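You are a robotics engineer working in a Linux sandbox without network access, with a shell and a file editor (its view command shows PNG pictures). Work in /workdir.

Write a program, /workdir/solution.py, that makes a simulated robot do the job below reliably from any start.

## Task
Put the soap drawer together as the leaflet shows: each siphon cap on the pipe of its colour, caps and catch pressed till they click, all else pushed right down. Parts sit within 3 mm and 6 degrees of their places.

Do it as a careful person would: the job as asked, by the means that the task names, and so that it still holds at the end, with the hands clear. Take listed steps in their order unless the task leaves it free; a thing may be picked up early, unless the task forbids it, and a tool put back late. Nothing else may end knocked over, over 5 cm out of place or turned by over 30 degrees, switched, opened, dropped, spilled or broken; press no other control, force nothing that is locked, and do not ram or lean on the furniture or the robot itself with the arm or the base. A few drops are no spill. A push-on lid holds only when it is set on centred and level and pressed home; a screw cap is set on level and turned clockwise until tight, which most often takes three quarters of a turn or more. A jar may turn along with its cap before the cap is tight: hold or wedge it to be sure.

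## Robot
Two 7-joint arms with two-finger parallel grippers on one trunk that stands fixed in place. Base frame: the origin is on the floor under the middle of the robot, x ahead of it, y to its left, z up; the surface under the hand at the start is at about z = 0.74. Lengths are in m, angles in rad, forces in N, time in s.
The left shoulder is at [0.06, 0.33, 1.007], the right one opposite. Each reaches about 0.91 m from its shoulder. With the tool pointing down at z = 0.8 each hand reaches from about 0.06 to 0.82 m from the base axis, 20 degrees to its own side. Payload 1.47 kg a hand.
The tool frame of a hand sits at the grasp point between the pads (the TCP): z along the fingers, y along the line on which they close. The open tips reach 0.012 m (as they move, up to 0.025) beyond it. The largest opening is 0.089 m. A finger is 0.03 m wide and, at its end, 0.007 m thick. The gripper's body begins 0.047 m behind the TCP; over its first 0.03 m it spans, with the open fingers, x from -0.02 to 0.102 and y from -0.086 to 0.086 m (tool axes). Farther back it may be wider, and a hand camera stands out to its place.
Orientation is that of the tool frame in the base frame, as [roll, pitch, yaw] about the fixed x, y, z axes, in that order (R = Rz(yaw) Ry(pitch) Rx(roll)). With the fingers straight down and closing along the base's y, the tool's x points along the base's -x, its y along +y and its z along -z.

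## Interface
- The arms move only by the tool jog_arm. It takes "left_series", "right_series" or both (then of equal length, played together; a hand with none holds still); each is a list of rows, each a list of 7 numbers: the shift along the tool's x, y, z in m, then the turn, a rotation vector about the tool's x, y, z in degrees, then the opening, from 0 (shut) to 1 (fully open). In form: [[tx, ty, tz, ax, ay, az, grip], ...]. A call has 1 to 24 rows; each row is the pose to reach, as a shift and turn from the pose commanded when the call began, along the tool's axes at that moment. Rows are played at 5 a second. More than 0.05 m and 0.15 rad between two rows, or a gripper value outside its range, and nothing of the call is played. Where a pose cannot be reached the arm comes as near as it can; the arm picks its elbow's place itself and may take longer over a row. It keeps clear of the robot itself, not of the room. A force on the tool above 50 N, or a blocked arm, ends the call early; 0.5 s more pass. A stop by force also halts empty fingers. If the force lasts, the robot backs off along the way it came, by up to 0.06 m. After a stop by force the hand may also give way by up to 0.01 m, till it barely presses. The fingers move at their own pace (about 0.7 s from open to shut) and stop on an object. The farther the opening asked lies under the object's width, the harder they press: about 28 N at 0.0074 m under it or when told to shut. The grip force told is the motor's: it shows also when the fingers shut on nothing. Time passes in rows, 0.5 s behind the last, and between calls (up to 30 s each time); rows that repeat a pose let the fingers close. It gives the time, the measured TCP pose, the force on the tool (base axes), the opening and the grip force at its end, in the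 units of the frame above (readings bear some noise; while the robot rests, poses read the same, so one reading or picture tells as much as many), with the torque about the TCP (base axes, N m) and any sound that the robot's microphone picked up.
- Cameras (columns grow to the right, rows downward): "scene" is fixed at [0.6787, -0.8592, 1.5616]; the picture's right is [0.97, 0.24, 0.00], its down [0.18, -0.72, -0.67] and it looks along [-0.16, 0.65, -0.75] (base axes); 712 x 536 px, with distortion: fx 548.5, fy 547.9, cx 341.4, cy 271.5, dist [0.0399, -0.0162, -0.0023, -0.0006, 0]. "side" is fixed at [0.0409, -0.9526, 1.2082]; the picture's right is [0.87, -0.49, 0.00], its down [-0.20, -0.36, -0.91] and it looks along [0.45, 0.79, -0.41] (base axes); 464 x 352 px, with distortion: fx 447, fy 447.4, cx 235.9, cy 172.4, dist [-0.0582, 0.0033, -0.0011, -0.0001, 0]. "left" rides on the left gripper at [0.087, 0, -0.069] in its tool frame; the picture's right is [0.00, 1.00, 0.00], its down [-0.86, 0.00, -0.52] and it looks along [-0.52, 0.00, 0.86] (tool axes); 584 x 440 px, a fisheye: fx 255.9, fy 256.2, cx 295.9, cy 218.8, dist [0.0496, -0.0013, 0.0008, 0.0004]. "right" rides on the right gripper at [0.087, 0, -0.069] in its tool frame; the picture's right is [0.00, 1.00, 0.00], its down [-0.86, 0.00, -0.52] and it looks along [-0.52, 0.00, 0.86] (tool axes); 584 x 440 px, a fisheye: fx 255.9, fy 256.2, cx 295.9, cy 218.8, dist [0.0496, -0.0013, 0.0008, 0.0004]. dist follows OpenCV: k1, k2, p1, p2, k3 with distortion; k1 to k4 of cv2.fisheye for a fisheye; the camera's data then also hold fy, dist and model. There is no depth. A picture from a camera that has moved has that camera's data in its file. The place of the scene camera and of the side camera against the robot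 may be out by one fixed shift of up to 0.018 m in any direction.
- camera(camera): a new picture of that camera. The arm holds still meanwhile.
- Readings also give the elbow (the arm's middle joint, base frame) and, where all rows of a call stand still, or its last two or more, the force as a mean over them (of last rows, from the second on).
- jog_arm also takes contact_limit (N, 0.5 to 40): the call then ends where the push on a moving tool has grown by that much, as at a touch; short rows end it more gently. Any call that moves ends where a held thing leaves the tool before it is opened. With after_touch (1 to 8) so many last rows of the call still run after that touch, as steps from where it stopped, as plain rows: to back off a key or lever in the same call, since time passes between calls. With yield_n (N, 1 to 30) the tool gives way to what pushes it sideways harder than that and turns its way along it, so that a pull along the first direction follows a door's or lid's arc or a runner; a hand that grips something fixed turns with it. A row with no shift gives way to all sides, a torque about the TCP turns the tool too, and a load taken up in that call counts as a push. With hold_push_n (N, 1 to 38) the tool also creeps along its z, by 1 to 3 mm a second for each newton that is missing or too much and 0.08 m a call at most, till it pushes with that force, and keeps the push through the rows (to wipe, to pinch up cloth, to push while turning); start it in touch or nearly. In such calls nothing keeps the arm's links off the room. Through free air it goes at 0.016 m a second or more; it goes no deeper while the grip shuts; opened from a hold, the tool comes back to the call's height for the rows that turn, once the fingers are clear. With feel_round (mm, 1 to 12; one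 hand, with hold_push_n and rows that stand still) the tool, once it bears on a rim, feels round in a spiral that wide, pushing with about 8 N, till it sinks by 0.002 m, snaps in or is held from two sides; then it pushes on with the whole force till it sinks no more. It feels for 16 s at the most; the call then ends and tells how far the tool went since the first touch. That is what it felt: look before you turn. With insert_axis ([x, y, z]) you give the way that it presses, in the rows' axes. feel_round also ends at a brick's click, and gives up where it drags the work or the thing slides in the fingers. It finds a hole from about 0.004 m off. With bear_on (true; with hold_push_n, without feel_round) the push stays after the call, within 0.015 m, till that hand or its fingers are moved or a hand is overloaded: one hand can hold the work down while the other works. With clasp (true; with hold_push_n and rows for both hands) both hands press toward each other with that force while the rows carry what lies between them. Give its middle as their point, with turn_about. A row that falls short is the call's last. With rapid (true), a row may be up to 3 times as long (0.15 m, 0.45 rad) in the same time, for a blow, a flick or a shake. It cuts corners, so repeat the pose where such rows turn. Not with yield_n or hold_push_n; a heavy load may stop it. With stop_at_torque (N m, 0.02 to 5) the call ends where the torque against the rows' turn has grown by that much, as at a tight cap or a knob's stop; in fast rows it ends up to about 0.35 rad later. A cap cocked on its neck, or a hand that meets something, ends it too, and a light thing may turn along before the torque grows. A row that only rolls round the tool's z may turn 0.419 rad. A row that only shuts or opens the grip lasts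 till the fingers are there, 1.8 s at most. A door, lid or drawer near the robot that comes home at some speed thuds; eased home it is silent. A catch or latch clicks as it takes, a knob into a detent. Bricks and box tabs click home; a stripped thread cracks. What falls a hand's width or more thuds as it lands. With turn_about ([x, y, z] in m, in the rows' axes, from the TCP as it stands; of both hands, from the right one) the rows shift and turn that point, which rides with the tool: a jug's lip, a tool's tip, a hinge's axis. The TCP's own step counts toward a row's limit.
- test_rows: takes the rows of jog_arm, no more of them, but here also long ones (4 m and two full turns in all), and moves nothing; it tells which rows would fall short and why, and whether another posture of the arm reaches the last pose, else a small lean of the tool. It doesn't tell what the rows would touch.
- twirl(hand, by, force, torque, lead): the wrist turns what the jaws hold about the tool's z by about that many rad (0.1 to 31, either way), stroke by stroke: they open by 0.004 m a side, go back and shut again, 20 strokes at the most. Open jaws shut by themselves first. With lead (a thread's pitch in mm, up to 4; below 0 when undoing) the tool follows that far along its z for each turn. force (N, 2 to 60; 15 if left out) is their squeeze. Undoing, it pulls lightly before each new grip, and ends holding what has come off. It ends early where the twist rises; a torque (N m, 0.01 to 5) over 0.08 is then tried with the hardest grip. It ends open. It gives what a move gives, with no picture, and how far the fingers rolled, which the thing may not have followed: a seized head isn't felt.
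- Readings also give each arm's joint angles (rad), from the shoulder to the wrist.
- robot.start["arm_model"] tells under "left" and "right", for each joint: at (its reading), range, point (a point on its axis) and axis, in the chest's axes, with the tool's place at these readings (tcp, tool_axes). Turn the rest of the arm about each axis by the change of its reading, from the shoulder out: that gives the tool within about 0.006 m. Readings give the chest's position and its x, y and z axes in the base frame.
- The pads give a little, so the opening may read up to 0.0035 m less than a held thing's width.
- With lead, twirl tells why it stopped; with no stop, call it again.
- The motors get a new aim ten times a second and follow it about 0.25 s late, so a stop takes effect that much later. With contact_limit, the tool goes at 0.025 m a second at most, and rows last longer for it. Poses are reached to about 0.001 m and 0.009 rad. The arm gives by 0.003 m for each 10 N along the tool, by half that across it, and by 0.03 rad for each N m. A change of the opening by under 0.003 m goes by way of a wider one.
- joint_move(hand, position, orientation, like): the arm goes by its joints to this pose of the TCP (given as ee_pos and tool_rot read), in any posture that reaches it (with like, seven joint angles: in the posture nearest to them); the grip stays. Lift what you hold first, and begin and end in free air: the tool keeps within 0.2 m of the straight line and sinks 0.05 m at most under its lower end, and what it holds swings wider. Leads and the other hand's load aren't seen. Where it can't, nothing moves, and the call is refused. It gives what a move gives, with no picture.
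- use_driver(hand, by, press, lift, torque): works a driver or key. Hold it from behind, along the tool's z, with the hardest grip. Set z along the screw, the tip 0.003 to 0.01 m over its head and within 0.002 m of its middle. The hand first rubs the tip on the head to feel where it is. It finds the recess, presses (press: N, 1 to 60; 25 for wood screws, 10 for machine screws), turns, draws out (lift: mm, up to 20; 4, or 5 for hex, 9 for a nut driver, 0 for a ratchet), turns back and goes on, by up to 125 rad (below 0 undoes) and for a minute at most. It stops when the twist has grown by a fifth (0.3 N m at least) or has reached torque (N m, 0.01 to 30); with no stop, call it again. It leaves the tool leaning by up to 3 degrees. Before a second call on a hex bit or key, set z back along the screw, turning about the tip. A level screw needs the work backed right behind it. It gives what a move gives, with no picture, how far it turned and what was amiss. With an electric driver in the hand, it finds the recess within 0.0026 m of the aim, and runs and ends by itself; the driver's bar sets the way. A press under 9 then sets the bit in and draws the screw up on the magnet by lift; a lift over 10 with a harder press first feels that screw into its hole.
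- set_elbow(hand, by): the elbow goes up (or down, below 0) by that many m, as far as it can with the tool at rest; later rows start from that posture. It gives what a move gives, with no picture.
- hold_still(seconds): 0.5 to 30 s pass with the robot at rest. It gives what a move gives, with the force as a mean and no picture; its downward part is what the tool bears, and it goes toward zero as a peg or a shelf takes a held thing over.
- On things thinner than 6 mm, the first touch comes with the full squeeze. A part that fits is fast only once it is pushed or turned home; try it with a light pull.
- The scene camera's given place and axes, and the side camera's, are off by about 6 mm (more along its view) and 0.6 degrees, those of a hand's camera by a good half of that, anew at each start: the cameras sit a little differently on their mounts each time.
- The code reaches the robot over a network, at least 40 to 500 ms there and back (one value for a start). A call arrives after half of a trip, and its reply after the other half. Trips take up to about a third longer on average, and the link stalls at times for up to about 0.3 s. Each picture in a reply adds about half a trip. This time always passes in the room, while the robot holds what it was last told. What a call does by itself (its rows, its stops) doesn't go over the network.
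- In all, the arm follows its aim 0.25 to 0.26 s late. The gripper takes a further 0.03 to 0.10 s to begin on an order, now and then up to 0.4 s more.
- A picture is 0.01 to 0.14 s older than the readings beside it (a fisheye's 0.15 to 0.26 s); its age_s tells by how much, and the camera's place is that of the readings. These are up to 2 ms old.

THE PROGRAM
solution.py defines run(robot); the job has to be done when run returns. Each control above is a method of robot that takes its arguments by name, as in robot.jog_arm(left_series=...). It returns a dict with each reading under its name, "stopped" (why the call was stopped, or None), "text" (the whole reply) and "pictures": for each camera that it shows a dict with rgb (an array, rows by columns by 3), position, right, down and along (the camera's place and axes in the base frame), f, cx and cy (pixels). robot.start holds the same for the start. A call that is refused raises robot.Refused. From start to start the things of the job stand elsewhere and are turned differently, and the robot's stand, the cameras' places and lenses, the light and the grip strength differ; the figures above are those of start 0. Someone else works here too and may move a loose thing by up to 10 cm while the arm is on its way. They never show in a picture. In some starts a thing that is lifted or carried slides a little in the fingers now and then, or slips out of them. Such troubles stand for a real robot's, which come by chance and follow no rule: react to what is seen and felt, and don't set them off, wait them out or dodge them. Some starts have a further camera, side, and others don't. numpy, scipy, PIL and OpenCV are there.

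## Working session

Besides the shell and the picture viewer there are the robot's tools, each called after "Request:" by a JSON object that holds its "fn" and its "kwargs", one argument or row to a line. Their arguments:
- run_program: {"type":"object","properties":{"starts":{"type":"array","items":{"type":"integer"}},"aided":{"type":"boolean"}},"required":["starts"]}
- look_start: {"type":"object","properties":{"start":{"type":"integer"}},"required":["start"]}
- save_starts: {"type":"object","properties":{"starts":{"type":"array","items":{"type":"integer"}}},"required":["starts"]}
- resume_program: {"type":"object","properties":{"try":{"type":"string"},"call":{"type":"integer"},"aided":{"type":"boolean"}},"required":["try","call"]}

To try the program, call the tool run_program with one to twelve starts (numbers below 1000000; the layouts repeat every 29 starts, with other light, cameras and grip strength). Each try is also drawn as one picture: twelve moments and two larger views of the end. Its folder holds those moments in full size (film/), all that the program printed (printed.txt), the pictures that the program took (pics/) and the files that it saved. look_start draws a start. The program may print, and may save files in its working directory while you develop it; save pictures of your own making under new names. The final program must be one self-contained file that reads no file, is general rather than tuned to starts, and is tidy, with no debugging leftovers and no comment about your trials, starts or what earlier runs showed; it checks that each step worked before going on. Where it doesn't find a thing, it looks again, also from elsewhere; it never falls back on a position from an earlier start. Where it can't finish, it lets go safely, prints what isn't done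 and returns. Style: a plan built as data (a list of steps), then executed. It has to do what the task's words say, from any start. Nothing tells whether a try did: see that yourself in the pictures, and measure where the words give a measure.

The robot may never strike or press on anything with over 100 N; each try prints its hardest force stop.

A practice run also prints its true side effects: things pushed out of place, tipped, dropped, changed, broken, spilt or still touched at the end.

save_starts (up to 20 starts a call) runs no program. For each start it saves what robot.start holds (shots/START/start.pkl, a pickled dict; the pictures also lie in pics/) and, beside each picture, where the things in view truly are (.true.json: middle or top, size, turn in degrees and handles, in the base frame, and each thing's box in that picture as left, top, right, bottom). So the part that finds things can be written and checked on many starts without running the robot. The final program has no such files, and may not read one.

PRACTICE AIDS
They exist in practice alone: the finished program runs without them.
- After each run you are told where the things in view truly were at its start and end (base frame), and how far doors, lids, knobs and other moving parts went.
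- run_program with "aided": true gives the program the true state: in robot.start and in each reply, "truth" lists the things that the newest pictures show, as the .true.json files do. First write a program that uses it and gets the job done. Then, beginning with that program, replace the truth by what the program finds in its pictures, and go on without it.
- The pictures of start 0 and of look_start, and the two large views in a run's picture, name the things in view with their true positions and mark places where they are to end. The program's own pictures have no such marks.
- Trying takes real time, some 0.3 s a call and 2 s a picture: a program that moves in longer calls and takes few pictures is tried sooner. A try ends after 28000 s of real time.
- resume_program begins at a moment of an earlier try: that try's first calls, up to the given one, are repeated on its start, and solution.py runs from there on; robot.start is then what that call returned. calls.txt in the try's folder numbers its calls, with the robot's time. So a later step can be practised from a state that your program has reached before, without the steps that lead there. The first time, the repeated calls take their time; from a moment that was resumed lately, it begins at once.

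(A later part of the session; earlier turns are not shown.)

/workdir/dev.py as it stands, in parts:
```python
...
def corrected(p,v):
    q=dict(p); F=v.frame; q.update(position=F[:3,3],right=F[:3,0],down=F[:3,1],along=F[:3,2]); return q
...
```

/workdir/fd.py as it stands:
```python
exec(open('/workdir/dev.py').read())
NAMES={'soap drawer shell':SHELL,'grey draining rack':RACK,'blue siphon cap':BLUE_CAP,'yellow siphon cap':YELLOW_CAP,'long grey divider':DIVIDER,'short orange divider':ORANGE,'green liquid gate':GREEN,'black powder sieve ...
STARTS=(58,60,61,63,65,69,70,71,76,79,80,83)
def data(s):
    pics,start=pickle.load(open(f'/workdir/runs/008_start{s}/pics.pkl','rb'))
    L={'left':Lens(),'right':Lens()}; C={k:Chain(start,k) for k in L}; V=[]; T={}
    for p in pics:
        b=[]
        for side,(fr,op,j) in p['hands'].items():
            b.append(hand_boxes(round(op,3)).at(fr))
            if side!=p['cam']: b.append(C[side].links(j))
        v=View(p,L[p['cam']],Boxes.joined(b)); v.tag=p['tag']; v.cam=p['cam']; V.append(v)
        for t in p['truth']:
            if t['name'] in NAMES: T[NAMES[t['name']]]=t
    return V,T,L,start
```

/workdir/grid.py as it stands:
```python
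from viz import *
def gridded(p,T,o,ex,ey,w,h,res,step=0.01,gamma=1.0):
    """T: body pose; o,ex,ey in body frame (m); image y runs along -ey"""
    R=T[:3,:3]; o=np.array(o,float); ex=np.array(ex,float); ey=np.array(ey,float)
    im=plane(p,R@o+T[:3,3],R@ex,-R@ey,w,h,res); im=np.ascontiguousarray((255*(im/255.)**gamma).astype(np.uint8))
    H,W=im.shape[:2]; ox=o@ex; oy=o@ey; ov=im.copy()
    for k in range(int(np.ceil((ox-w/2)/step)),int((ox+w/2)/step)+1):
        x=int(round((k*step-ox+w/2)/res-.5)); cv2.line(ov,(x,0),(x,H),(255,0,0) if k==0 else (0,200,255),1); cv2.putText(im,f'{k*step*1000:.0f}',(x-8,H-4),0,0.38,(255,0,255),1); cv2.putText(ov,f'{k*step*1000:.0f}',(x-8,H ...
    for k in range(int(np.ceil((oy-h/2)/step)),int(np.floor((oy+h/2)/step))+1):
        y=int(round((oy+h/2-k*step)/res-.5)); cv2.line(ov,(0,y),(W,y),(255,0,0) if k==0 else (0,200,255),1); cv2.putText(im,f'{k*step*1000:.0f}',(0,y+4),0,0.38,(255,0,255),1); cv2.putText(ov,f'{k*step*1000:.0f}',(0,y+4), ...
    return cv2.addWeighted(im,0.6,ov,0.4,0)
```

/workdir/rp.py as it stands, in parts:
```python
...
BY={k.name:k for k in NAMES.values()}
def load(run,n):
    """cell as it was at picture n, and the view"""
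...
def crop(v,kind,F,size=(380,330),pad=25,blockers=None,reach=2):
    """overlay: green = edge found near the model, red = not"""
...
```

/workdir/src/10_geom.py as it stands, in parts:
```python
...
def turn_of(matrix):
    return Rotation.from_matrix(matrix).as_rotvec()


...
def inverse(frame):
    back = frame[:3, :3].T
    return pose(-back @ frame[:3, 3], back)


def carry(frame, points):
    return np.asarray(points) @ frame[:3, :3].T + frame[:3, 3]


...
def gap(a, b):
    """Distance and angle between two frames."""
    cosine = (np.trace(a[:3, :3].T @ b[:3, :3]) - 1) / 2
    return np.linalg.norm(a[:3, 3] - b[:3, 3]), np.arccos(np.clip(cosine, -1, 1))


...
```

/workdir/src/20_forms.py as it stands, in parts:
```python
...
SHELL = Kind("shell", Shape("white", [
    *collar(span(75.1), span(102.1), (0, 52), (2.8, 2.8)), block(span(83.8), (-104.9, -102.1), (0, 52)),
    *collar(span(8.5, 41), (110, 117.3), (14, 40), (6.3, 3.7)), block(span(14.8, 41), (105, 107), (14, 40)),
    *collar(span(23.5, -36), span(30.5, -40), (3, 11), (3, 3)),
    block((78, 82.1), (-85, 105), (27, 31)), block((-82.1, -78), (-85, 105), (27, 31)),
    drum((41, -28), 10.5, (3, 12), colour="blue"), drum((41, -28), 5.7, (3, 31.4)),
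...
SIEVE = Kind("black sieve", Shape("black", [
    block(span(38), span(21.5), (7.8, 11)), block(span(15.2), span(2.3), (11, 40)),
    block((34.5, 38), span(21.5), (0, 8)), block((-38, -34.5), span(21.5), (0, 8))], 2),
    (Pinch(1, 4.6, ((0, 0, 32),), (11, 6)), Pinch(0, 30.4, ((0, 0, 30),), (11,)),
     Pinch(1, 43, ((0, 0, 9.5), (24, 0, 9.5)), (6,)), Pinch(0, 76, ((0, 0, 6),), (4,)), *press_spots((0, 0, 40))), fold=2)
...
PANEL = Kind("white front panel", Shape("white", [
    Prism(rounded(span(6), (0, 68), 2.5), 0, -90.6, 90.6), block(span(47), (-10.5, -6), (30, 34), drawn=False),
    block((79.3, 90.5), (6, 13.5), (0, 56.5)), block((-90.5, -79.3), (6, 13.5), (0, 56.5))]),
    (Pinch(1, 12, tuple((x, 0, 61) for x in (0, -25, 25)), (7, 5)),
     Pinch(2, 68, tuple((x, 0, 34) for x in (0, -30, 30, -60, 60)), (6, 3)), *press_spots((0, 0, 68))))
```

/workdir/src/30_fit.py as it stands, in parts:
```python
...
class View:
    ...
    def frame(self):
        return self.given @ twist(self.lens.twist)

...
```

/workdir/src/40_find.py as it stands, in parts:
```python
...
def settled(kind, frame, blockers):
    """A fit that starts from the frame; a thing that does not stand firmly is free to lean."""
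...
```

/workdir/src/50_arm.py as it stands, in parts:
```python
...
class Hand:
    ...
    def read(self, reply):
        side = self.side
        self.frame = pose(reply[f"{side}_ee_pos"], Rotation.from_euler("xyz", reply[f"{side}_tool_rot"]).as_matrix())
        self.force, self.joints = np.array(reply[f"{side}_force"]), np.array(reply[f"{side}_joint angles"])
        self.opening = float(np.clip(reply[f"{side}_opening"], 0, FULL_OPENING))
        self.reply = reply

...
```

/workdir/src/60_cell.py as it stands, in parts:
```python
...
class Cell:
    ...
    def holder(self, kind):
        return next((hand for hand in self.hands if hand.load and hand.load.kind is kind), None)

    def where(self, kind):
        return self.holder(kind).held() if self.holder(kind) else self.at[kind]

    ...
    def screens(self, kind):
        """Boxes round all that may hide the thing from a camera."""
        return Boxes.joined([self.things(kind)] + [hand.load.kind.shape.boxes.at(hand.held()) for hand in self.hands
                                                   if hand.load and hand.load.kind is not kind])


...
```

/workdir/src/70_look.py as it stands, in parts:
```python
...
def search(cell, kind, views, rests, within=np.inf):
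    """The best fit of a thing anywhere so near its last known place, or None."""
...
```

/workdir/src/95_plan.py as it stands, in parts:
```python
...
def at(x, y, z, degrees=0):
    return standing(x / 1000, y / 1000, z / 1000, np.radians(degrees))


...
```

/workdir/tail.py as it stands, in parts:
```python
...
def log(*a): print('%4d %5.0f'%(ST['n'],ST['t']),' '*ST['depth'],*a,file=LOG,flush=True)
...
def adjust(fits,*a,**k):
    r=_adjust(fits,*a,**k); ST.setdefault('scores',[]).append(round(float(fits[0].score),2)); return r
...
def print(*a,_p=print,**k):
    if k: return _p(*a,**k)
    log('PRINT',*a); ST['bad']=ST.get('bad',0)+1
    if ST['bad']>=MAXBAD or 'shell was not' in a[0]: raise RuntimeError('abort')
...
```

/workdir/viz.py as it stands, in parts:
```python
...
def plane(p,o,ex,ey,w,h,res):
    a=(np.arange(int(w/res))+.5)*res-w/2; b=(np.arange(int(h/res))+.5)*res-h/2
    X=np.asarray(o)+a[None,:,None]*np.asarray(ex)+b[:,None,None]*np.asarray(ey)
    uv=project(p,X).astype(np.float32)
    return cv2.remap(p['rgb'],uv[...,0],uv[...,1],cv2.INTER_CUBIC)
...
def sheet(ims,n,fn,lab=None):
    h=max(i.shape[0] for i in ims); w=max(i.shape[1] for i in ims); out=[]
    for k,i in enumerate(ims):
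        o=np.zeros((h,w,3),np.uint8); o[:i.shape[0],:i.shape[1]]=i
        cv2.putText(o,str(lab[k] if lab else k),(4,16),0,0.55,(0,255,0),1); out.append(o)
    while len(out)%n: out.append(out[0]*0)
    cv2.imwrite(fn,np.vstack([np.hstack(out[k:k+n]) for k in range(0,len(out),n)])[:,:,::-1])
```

```bash
cd /workdir; cat dev.py | head -60; cat viz.py | head -60; grep -h "cpu" runs/011*/log.txt; grep -h "refit white\|search white" runs/011*/log.txt | cut -c1-150
```

```text
import glob, pickle, json, time
for _f in sorted(glob.glob('/workdir/src/[0-9]*.py')): exec(compile(open(_f).read(),_f,'exec'))
from viz import sheet, project, plane, facing
from grid import gridded
np.set_printoptions(precision=3,suppress=True,linewidth=170)
CAMT=pose([0.087,0,-0.069],np.c_[[0,1,0],[-0.8559,0,-0.5171],[-0.5171,0,0.8559]])
def corrected(p,v):
    q=dict(p); F=v.frame; q.update(position=F[:3,3],right=F[:3,0],down=F[:3,1],along=F[:3,2]); return q
def overlay(v,items,scale=3,pad=15,size=None,dots=True):
    pts=np.concatenate([v.pixels(carry(f,s.corners)) for s,f in items[:1]])
    lo=np.maximum(pts.min(0)-pad,0).astype(int); hi=np.minimum(pts.max(0)+pad,v.rgb.shape[1::-1]).astype(int)
    if (hi-lo).min()<4: return np.zeros((10,10,3),np.uint8)
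    if size: scale=min(size[0]/(hi-lo)[0],size[1]/(hi-lo)[1])
    M=np.array([[scale,0,-lo[0]*scale],[0,scale,-lo[1]*scale]],float)
    im=cv2.warpAffine((v.rgb*255).astype(np.uint8),M,tuple(((hi-lo)*scale).astype(int).tolist()),flags=cv2.INTER_CUBIC)
    for s,f in items:
        eye=v.frame[:3,3]; idx,o=s.edges_from(carry(inverse(f),eye)); P=carry(f,s.points[idx]); h=v.blockers.hide(eye,P)
        for u,oo,hh in zip((v.pixels(P)-lo)*scale,o,h):
            if not hh: cv2.circle(im,(int(u[0]*16),int(u[1]*16)),14,(0,255,0) if oo else (255,0,255),-1,cv2.LINE_AA,4)
    return im
def paramfit(make,p0,free,fits,views,which=0,its=4,reach=2):
    """offline: fit dimensions; make(dict)->Shape. Uses faces' displacement."""
    p=dict(p0)
    for it in range(its):
        sh=make(p); 
        for f in [fits[which]]: f.shape=sh
        sets=[e for k,e in adjust(fits,views,(reach,)) if k==which]; F=fits[which].frame
        # displacement of edge points per parameter
        def owner(s):
            A=np.array([e[0] for q in s.prisms if q.drawn for e in q.edges]); B=np.array([e[1] for q in s.prisms if q.drawn for e in q.edges]); return A,B
        A,B=owner(sh); d=B-A; t=(((sh.points[:,None]-A)*d).sum(2)/(d*d).sum(1)).clip(0,1)
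        j=np.linalg.norm(A+t[...,None]*d-sh.points[:,None],axis=2).argmin(1); t=t[np.arange(len(j)),j][:,None]
        D=[]
        for k in free:
            q=dict(p); q[k]+=0.01; A2,B2=owner(make(q)); D.append(((A2[j]*(1-t)+B2[j]*t)-sh.points)/0.01)
        H=np.eye(len(free)+6)*0.3; H[:6,:6]=fits[which].weight; g=np.zeros(len(H))
        for e in sets:
            r,J,_=misfit(e,F); J=np.c_[J,np.stack([(J[:,:3]*x[e.index]).sum(1) for x in D],1)]; w=e.trust/(1+(r/0.7)**2)**2
            H+=J.T@(J*w[:,None]); g+=J.T@(r*w)
        s=-np.linalg.solve(H,g); fits[which].frame=F@twist(s[:6])
        for k,x in zip(free,s[6:]): p[k]+=x
    sd=np.sqrt(np.diag(np.linalg.inv(H)))[6:]
    print(' '.join(f'{k}={p[k]:.2f}({x:.2f})' for k,x in zip(free,sd))); fits[which].shape=make(p)
    return p
def flat(F,sz=1e-5,st=1e-5): return leeway(F,np.eye(3),[.1,.1,sz],[st,st,1])
def openhand(p):
    G=pose(p['position'],np.c_[p['right'],p['down'],p['along']])@inverse(CAMT)
    return Boxes.spanning(np.array([[[-20,20],[s*41,s*64],[-35,16]] for s in (1,-1)]+[[[-30,40],[-90,90],[-150,-30]]])/1000).at(G)
import numpy as np, cv2, pickle
def project(p,X):
    X=np.asarray(X,float); d=X-p['position']
    x=d@p['right']; y=d@p['down']; z=d@p['along']; k=p['dist']
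    if p['model']=='fisheye':
        r=np.hypot(x,y)+1e-12; t=np.arctan2(r,z); t2=t*t
        s=t*(1+t2*(k[0]+t2*(k[1]+t2*(k[2]+t2*k[3]))))/r; u=x*s; v=y*s
    else:
        a=x/z;b=y/z;r2=a*a+b*b; f=1+r2*(k[0]+r2*(k[1]+r2*k[4]))
        u=a*f+2*k[2]*a*b+k[3]*(r2+2*a*a); v=b*f+k[2]*(r2+2*b*b)+2*k[3]*a*b
    return np.stack([p['cx']+p['f']*u,p['cy']+p['fy']*v],-1)
def plane(p,o,ex,ey,w,h,res):
    a=(np.arange(int(w/res))+.5)*res-w/2; b=(np.arange(int(h/res))+.5)*res-h/2
    X=np.asarray(o)+a[None,:,None]*np.asarray(ex)+b[:,None,None]*np.asarray(ey)
    uv=project(p,X).astype(np.float32)
    return cv2.remap(p['rgb'],uv[...,0],uv[...,1],cv2.INTER_CUBIC)
def facing(p,c,w,h,res):
    d=np.asarray(c)-p['position']; d/=np.linalg.norm(d)
    ex=np.cross(d,[0,0,1.]) if abs(d[2])<0.97 else -p['right']; ex=ex-d*(ex@d); ex/=np.linalg.norm(ex); ey=np.cross(d,ex)
    return plane(p,c,ex,ey,w,h,res)
def sheet(ims,n,fn,lab=None):
    h=max(i.shape[0] for i in ims); w=max(i.shape[1] for i in ims); out=[]
    for k,i in enumerate(ims):
        o=np.zeros((h,w,3),np.uint8); o[:i.shape[0],:i.shape[1]]=i
        cv2.putText(o,str(lab[k] if lab else k),(4,16),0,0.55,(0,255,0),1); out.append(o)
    while len(out)%n: out.append(out[0]*0)
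    cv2.imwrite(fn,np.vstack([np.hstack(out[k:k+n]) for k in range(0,len(out),n)])[:,:,::-1])
 569   988  cpu 102.933669098
 636   928  cpu 111.581816664
 636  1190  cpu 100.685759507
 332   489  cpu 88.81999062
 528   914    refit white front panel r88 0.44  d [ 1.5 -3.5  0. ] 0.2deg err [ 1. -3. -0.]
 531   919    refit white front panel r89 0.65  d [-1.3  2.1 -0. ] 0.1deg err [ 0. -1. -0.]
 531   919    refit white front panel r89,r88 0.51  d [-1.3  1.8 -0.4] 0.1deg err [ 0. -2. -0.]
 567   982    refit white front panel l92,l93 0.62  d [ 0.9 -0.8 -0.6] 1.0deg err [ 0. -0.  1.]
 508   773    refit white front panel r82 0.66 alt1 d [10.5 -0.2 -0. ] 1.3deg err [10.  1. -0.]
 512   783    refit white front panel r83 0.64  d [-8.6 -4.6  0. ] 0.4deg err [ 1. -3. -0.]
 512   783    refit white front panel r83,r82 0.45  d [-2.6  0.3  0.4] 0.3deg err [7. 2. 0.]
 604   886    refit white front panel r96,r97 0.19  d [-2.1 -5.7  3.6] 0.9deg err [-5. 42. 51.]
 607   888    refit white front panel r98 0.17  d [-3.7 -5.6  4.2] 0.9deg err [-7. 43. 52.]
 607   888    search white front panel ('0.93', '[ 531.2 -258.6  753. ] r[  -1.5  126.3 -126.8]') [0.533, -0.293, 0.752]
 610   893    refit white front panel r98,r99 0.69  d [-0.1 -0.3  0.2] 0.4deg err [-1.  0. -0.]
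 615   902    refit white front panel r100 0.81  d [ 1.  -1.2 -0.2] 1.0deg err [ 0. -1. -1.]
 618   906    refit white front panel r100,r101 0.76  d [ 0.5  0.2 -0.3] 0.7deg err [ 0. -1. -1.]
 624   912    refit white front panel r102 0.90  d [-0.9  0.2 -0.4] 0.4deg err [-0. -1. -1.]
 627   916    refit white front panel r102,r103 0.84  d [0.3 0.1 0.1] 0.4deg err [-0. -1. -1.]
 633   924    refit white front panel r104 0.91  d [-0.  -0.5 -0.1] 0.5deg err [-0. -1. -2.]
 636   928    refit white front panel r104,r105 0.83  d [ 0.3  0.1 -0. ] 0.3deg err [ 0. -1. -1.]
 587  1092    refit white front panel r92 0.33  d [-1.1 -1.  -0. ] 1.6deg err [-3. -1. -0.]
 587  1092    search white front panel ('0.54', '[ 375.4 -540.5  752.6] r[-59.   80.1 -81.8]') [0.456, -0.552, 0.774]
 590  1098    refit white front panel r92,r93 0.29  d [2.3 0.6 1.1] 0.7deg err [-46.   2. -20.]
 590  1098    search white front panel ('0.54', '[ 455.8 -552.   739.8] r[-0.  0. 74.]') [0.456, -0.552, 0.774]
 593  1105    refit white front panel r93,r94 0.64  d [-0.1 -0.4  0.1] 0.1deg err [-2.  0. -0.]
 596  1111    refit white front panel r95 0.63  d [0.9 0.3 0.1] 0.1deg err [-1.  0. -0.]
 596  1111    refit white front panel r95,r93,r94 0.61  d [ 0.6 -0.2 -0. ] 0.0deg err [-1. -0. -0.]
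 633  1182    refit white front panel r98,r99 0.87  d [ 1.7 -0.8 -2.2] 0.6deg err [ 1.  0. -0.]
```

```bash
cd /workdir; cat > t.py <<'E'
exec(open('rp.py').read())
ims=[];lab=[]
for run,n in (('011_start87',93),('011_start87',94),('011_start87',98),('011_start87',99),('011_start109',104),('011_start109',105),('011_start103',94),('011_start103',95)):
    try: c,v=load(run,n)
    except Exception as e: continue
    F=c.where(PANEL); p=corrected(v.raw,v); eye=carry(inverse(F),v.frame[:3,3]); s=np.sign(eye[1])
    im=plane(p,carry(F,[0,s*0.006,0.034]),F[:3,0]*-s,-F[:3,2],0.2,0.09,0.0004); ims.append(im); lab.append('%s %d %s'%(run[-3:],n,np.round(eye*100)))
sheet(ims,2,'v/a.png',lab)
E
python t.py
```

```text
(no output)
```

View /workdir/v/a.png

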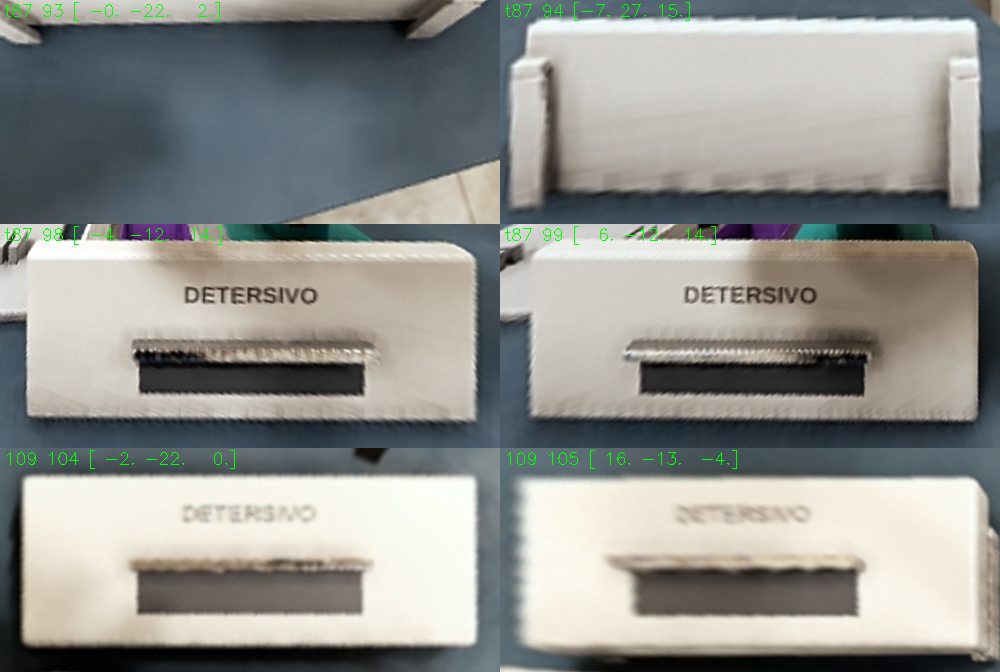

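```bash
cd /workdir; cat > t.py <<'E'
exec(open('rp.py').read())
import re
def fr(F): return '%s r%s'%(np.round(F[:3,3]*1000,1),np.round(np.degrees(turn_of(F[:3,:3])),1))
for run in ('011_start87','011_start103','011_start109','011_start95'):
  for line in open(f'runs/{run}/log.txt'):
    m=re.search(r'refit (.*?) ([lr]\d+(?:,[lr]\d+)*) ',line)
    if not m: continue
    kind=BY[m[1]]; ns=[int(t[1:]) for t in m[2].split(',')]
    L=[load(run,n) for n in ns]; c=L[int(np.argmax(ns))][0]; V=[v for _,v in L]
    if kind not in c.truth or c.holder(kind): continue
    out=[]
    for reaches in ((3,2,1.5),(8,5,3,2,1.5)):
        f=settled(kind,c.at[kind],c.screens(kind)); adjust([f],V,reaches); out.append(f)
    if gap(out[0].frame,out[1].frame)[0]>0.0012 or (kind.fold<3 and gap(out[0].frame,out[1].frame)[1]>0.03):
        print(run[-3:],kind.name[-9:],m[2],*['| %.2f %s'%(f.score,np.round(1000*(carry(f.frame,kind.shape.middle)-c.truth[kind]['centre']))) for f in out])
E
python t.py
```

```text
t87 y divider r31,r32 | 0.56 [-2.  0. -1.] | 0.55 [-1.  0. -0.]
t87 shell r48,r49 | 0.36 [ 5. -1.  0.] | 0.41 [ 2. -0.  0.]
t87 e divider r48,r49 | 0.33 [ 3. -0. -1.] | 0.46 [ 2.  4. -0.]
t87 reen gate r55,r56 | 0.67 [-1. -1. -0.] | 0.57 [-0.  5. -0.]
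t87 reen gate l57,r55,r56 | 0.43 [-0.  5. -0.] | 0.52 [ 0.  2. -0.]
t87 shell r82,l83 | 0.36 [-0.  1.  0.] | 0.50 [ 1.  1. -0.]
t87 ont panel r92,r93 | 0.29 [-49.   2. -22.] | 0.29 [-46.   2. -20.]
103 y divider l29,l30 | 0.45 [ 2.  1. -1.] | 0.49 [2. 1. 0.]
103 e divider l47,l45,l46 | 0.49 [ 0.  0. -1.] | 0.50 [ 0.  0. -1.]
103 e divider r50,r51 | 0.56 [-0. -1. -1.] | 0.67 [ 2. -2. -0.]
103 reen gate l52,l53 | 0.37 [-1.  0. -7.] | 0.70 [-0.  0. -1.]
103 shell l55,r56 | 0.48 [-0. -1.  0.] | 0.51 [0. 1. 0.]
103 reen gate l57,l58 | 0.57 [-0. -3. -0.] | 0.57 [ 1.  3. -0.]
103 red catch l79 | 0.28 [ 1.  1. -0.] | 0.43 [-0.  1. -0.]
103 ont panel r88 | 0.42 [ 1. -0.  0.] | 0.44 [ 1. -3. -0.]
103 ont panel r89,r88 | 0.35 [ 1. -3. -0.] | 0.51 [ 0. -2. -0.]
103 ont panel l92,l93 | 0.63 [1. 1. 1.] | 0.62 [ 0. -0.  1.]
109 y divider l29,l30 | 0.45 [ 0. -1. -0.] | 0.39 [-0.  0.  0.]
109 y divider r31 | 0.45 [ 0. -0.  0.] | 0.34 [-0.  2.  1.]
109 shell r41,r42 | 0.28 [-0.  3.  0.] | 0.46 [ 1. -0.  0.]
109 e divider r41,r42 | 0.39 [-0.  3. -1.] | 0.50 [-0.  0.  0.]
109 reen gate l43 | 0.06 [ 3.  5. -5.] | 0.39 [ 3. -1. -2.]
109 ack sieve r54,r55 | 0.20 [ -2. -19.  -9.] | 0.24 [ -2. -19. -10.]
109 ack sieve r60,r61 | 0.31 [-1. -1. -0.] | 0.26 [-1. -2. -2.]
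109 eal cover r74,r75 | 0.56 [ 0. -1.  1.] | 0.54 [ 0. -0.  0.]
109 red catch r80,r81 | 0.49 [-0.  0. -0.] | 0.52 [0. 0. 1.]
109 ont panel r82 | 0.39 [ 0. -0.  0.] | 0.64 [ 2. -1. -0.]
109 ont panel r83 | 0.22 [ 9.  2. -0.] | 0.64 [ 1. -3. -0.]
109 ont panel r83,r82 | 0.37 [10.  1. -0.] | 0.45 [7. 2. 0.]
109 ont panel r96,r97 | 0.08 [-3. 48. 48.] | 0.19 [-5. 42. 51.]
109 ont panel r98 | 0.10 [-3. 47. 48.] | 0.17 [-7. 43. 52.]
t95 ellow cap r27,r28 | 0.49 [ 0.  0. -1.] | 0.47 [ 0.  0. -2.]
t95 y divider l29,l30 | 0.52 [ 0.  2. -2.] | 0.61 [ 1.  1. -0.]
t95 y divider l32 | 0.01 [45.  3.  0.] | 0.01 [45. -3.  0.]
t95 y divider l34,l32,l33 | 0.40 [-1.  2. -1.] | 0.42 [-0.  1. -0.]
t95 y divider r42,r43 | 0.37 [ 1. -0. -1.] | 0.35 [ 1. -2. -0.]
t95 e divider r47 | 0.00 [ 32. -64.  -5.] | 0.04 [ 36. -65.  -5.]
t95 e divider r47,l48 | 0.05 [-40.  45. -28.] | 0.03 [-41.  45. -28.]
t95 e divider l48,l49 | 0.09 [-29.   9. -25.] | 0.16 [-27.   4. -26.]
t95 e divider l49,l50 | 0.15 [-30.   7. -23.] | 0.15 [-21.   3. -24.]
t95 e divider r58,l59 | 0.12 [ -0.  -2. -23.] | 0.13 [ -1.  -0. -23.]
t95 e divider l59,l60 | 0.03 [10. 28.  3.] | 0.11 [10. 25.  2.]
t95 e divider l61 | 0.00 [ 7. 28.  3.] | 0.00 [ 8. 28.  3.]
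t95 e divider l62,l63 | 0.06 [-15.  30. -27.] | 0.07 [-17.  29. -28.]
t95 e divider l73,l74 | 0.02 [ 6. 28.  4.] | 0.04 [ 7. 27.  4.]
```

```bash
cd /workdir; ./L 011_start109 1 500 | grep -A22 "insert black" | head -40 | cut -c1-150; cat > t.py <<'E'
exec(open('rp.py').read())
ims=[];lab=[]
for run,n,k in (('011_start87',48,SHELL),('011_start87',49,SHELL),('011_start109',54,SIEVE),('011_start109',55,SIEVE),('011_start103',88,PANEL),('011_start103',89,PANEL)):
    c,v=load(run,n); ims.append(crop(v,k,c.where(k),blockers=c.screens(k),size=(480,400))); lab.append('%s %d'%(run[-3:],n))
sheet(ims,3,'v/a.png',lab)
E
python t.py
```

```text
 329   497   insert black sieve [r w5 o12 t0 c0.00]
 336   507    refit shell r58,l59 0.63  d [-0.1 -0.1 -0.3] 0.5deg err [ 0. -0.  0.]
 336   507    gauge r58,l59 True [0.41, 0.18, 0.17, 0.24] 0.41 [0.  1.3 1. ] r[0.1 1.7 0.5]
 338   510    feel 5.0 True left [ 1.6 -0.1  1.4] F [ 0.2  0.3 -0.2] z56.5
 344   517    feel 5.0 False left [ 1.5 -0.3 42.4] F [ 0.9 -0.5 -0.1] z43.5
 345   519    push 10.0 F [ 1.  -0.3 -0.2] tool [501.5 -63.2 804.7] z18.3
 346   521    push 15.0 F [-4.4 -2.7 14.5] tool [503.1 -61.6 789. ] z2.6
 347   522    push 1.0 F [-0.9 -1.2  0.7] tool [501.5 -63.1 789.8] z3.4
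 348   524    opening 11.6 -> 11.8 F [-0.3  0.2 -0.4]
 349   525   clicked False
 349   525   inspect black sieve
 358   538    refit shell r60,r61 0.65  d [1.6 0.9 0.2] 0.5deg err [-0. -1.  0.]
 358   538    refit black sieve r60,r61 0.31  d [ 3.2 -0.7 -1.9] 2.6deg err [ 0. -2. -3.]
 358   538   => seen True off [ 1.1 -1.8 -1.8] r[   3.8   -1.3 -179. ] [ 1.55 -1.81  2.75]
 358   538  ==== DONE black sieve
 358   538  carry_out
 358   538   locate purple cup
 361   540    refit purple cup r62 0.55  d [-0.7  0.6  0. ] 0.6deg err [2. 0. 0.]
 361   540   seize purple cup [r w60 o76 t0 c0.05]
 365   550    refit purple cup r63 0.67  d [-1.6  1.3  0. ] 1.6deg err [1. 1. 0.]
 365   550    refit purple cup r63,r62 0.52  d [-1.5  0.9  0.2] 1.1deg err [1. 1. 0.]
 369   555    feel 5.0 True left [-0.7 -0.4  0.9] F [-1.  -0.7  0.3]
 372   558    opening 0.0 -> 59.9 F [-0.4  0.1 -0.1]
```

View /workdir/v/a.png

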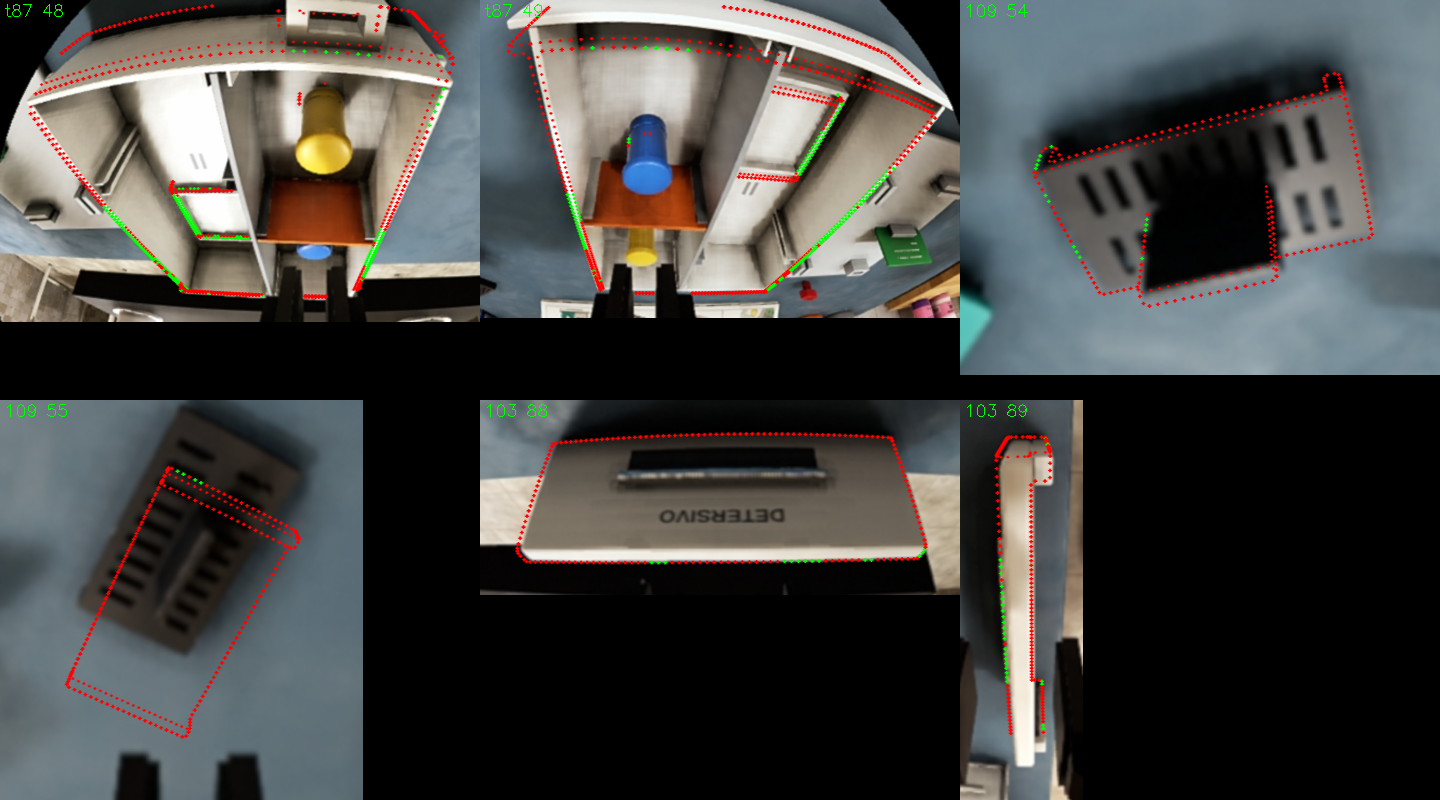

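```bash
cd /workdir; ./L 011_start87 1 500 | grep -A12 "insert orange" | cut -c1-150; cat > t.py <<'E'
exec(open('rp.py').read())
for run in ('011_start87','011_start103','011_start109'):
  last=None
  for n in range(17,106):
    try: p,side,st,truth=pickle.load(open(f'runs/{run}/p%03d.pkl'%n,'rb'))
    except: break
    t=[t for t in truth if t['name']=='soap drawer shell']
    if t:
        cur=np.r_[np.array(t[0]['centre'])*1000,t[0]['yaw']]
        if last is None or np.abs(cur-last).max()>1.1: print(run,n,side,cur,len(st['fitted'])); last=cur
E
python t.py
```

```text
 237   454   insert orange divider [l w3 o10 t0 c0.38]
 247   474    refit shell l46,r47 0.55  d [-0.3 -0.2  0.2] 0.1deg err [-1. -0.  0.]
 247   474    gauge l46,r47 True [0.73] 0.73 [ 0.3 -0.1  0.9] r[ 0.2 -0.3 -0.5]
 249   477    feel 5.0 True left [-0.1 -0.7 -0.6] F [ 0.3  0.3 -0.3] z54.5
 255   489    feel 5.0 True left [-0.8 -0.   2.1] F [ 0.6 -0.3  2.5] z3.2
 256   491    push 10.0 F [-0.7  1.1  9.1] tool [ 508.2 -102.2  798.9] z3.1
 257   493    push 1.0 F [0.9 0.1 0.7] tool [ 507.3 -101.6  799. ] z3.2
 258   494    opening 10.0 -> 10.2 F [-0.8  0.  -0.1]
 259   496   clicked False
 259   496   inspect orange divider
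 270   518    refit shell r48,r49 0.41  d [-3.3 -0.1 -0.1] 1.1deg err [ 2. -0.  0.]
 270   518    refit orange divider r48,r49 0.47  d [-0.7  1.7  0.6] 6.9deg err [ 2.  1. -0.]
 270   518   => seen True off [3.2 2.  0.9] r[  10.6    2.  -179.2] [1.48 0.73 6.88]
011_start87 17 right [521. -61. 766. -93.] 0
011_start87 41 right [519. -61. 766. -92.] 2
011_start87 48 right [513. -61. 766. -93.] 3
011_start87 58 left [515. -61. 766. -93.] 4
011_start87 84 right [517. -62. 766. -93.] 7
011_start87 98 right [518. -64. 766. -94.] 9
011_start103 17 right [568.   0. 766. -97.] 0
011_start103 63 left [569.   2. 766. -96.] 5
011_start103 81 left [525.  32. 766. -97.] 8
011_start109 17 right [ 527. -123.  766.   -2.] 0
011_start109 27 right [ 528. -125.  766.   -3.] 1
011_start109 41 right [ 529. -130.  766.   -3.] 3
011_start109 52 right [ 531. -131.  766.   -3.] 4
011_start109 60 right [ 533. -130.  766.   -4.] 5
011_start109 66 right [ 535. -129.  766.   -4.] 6
```

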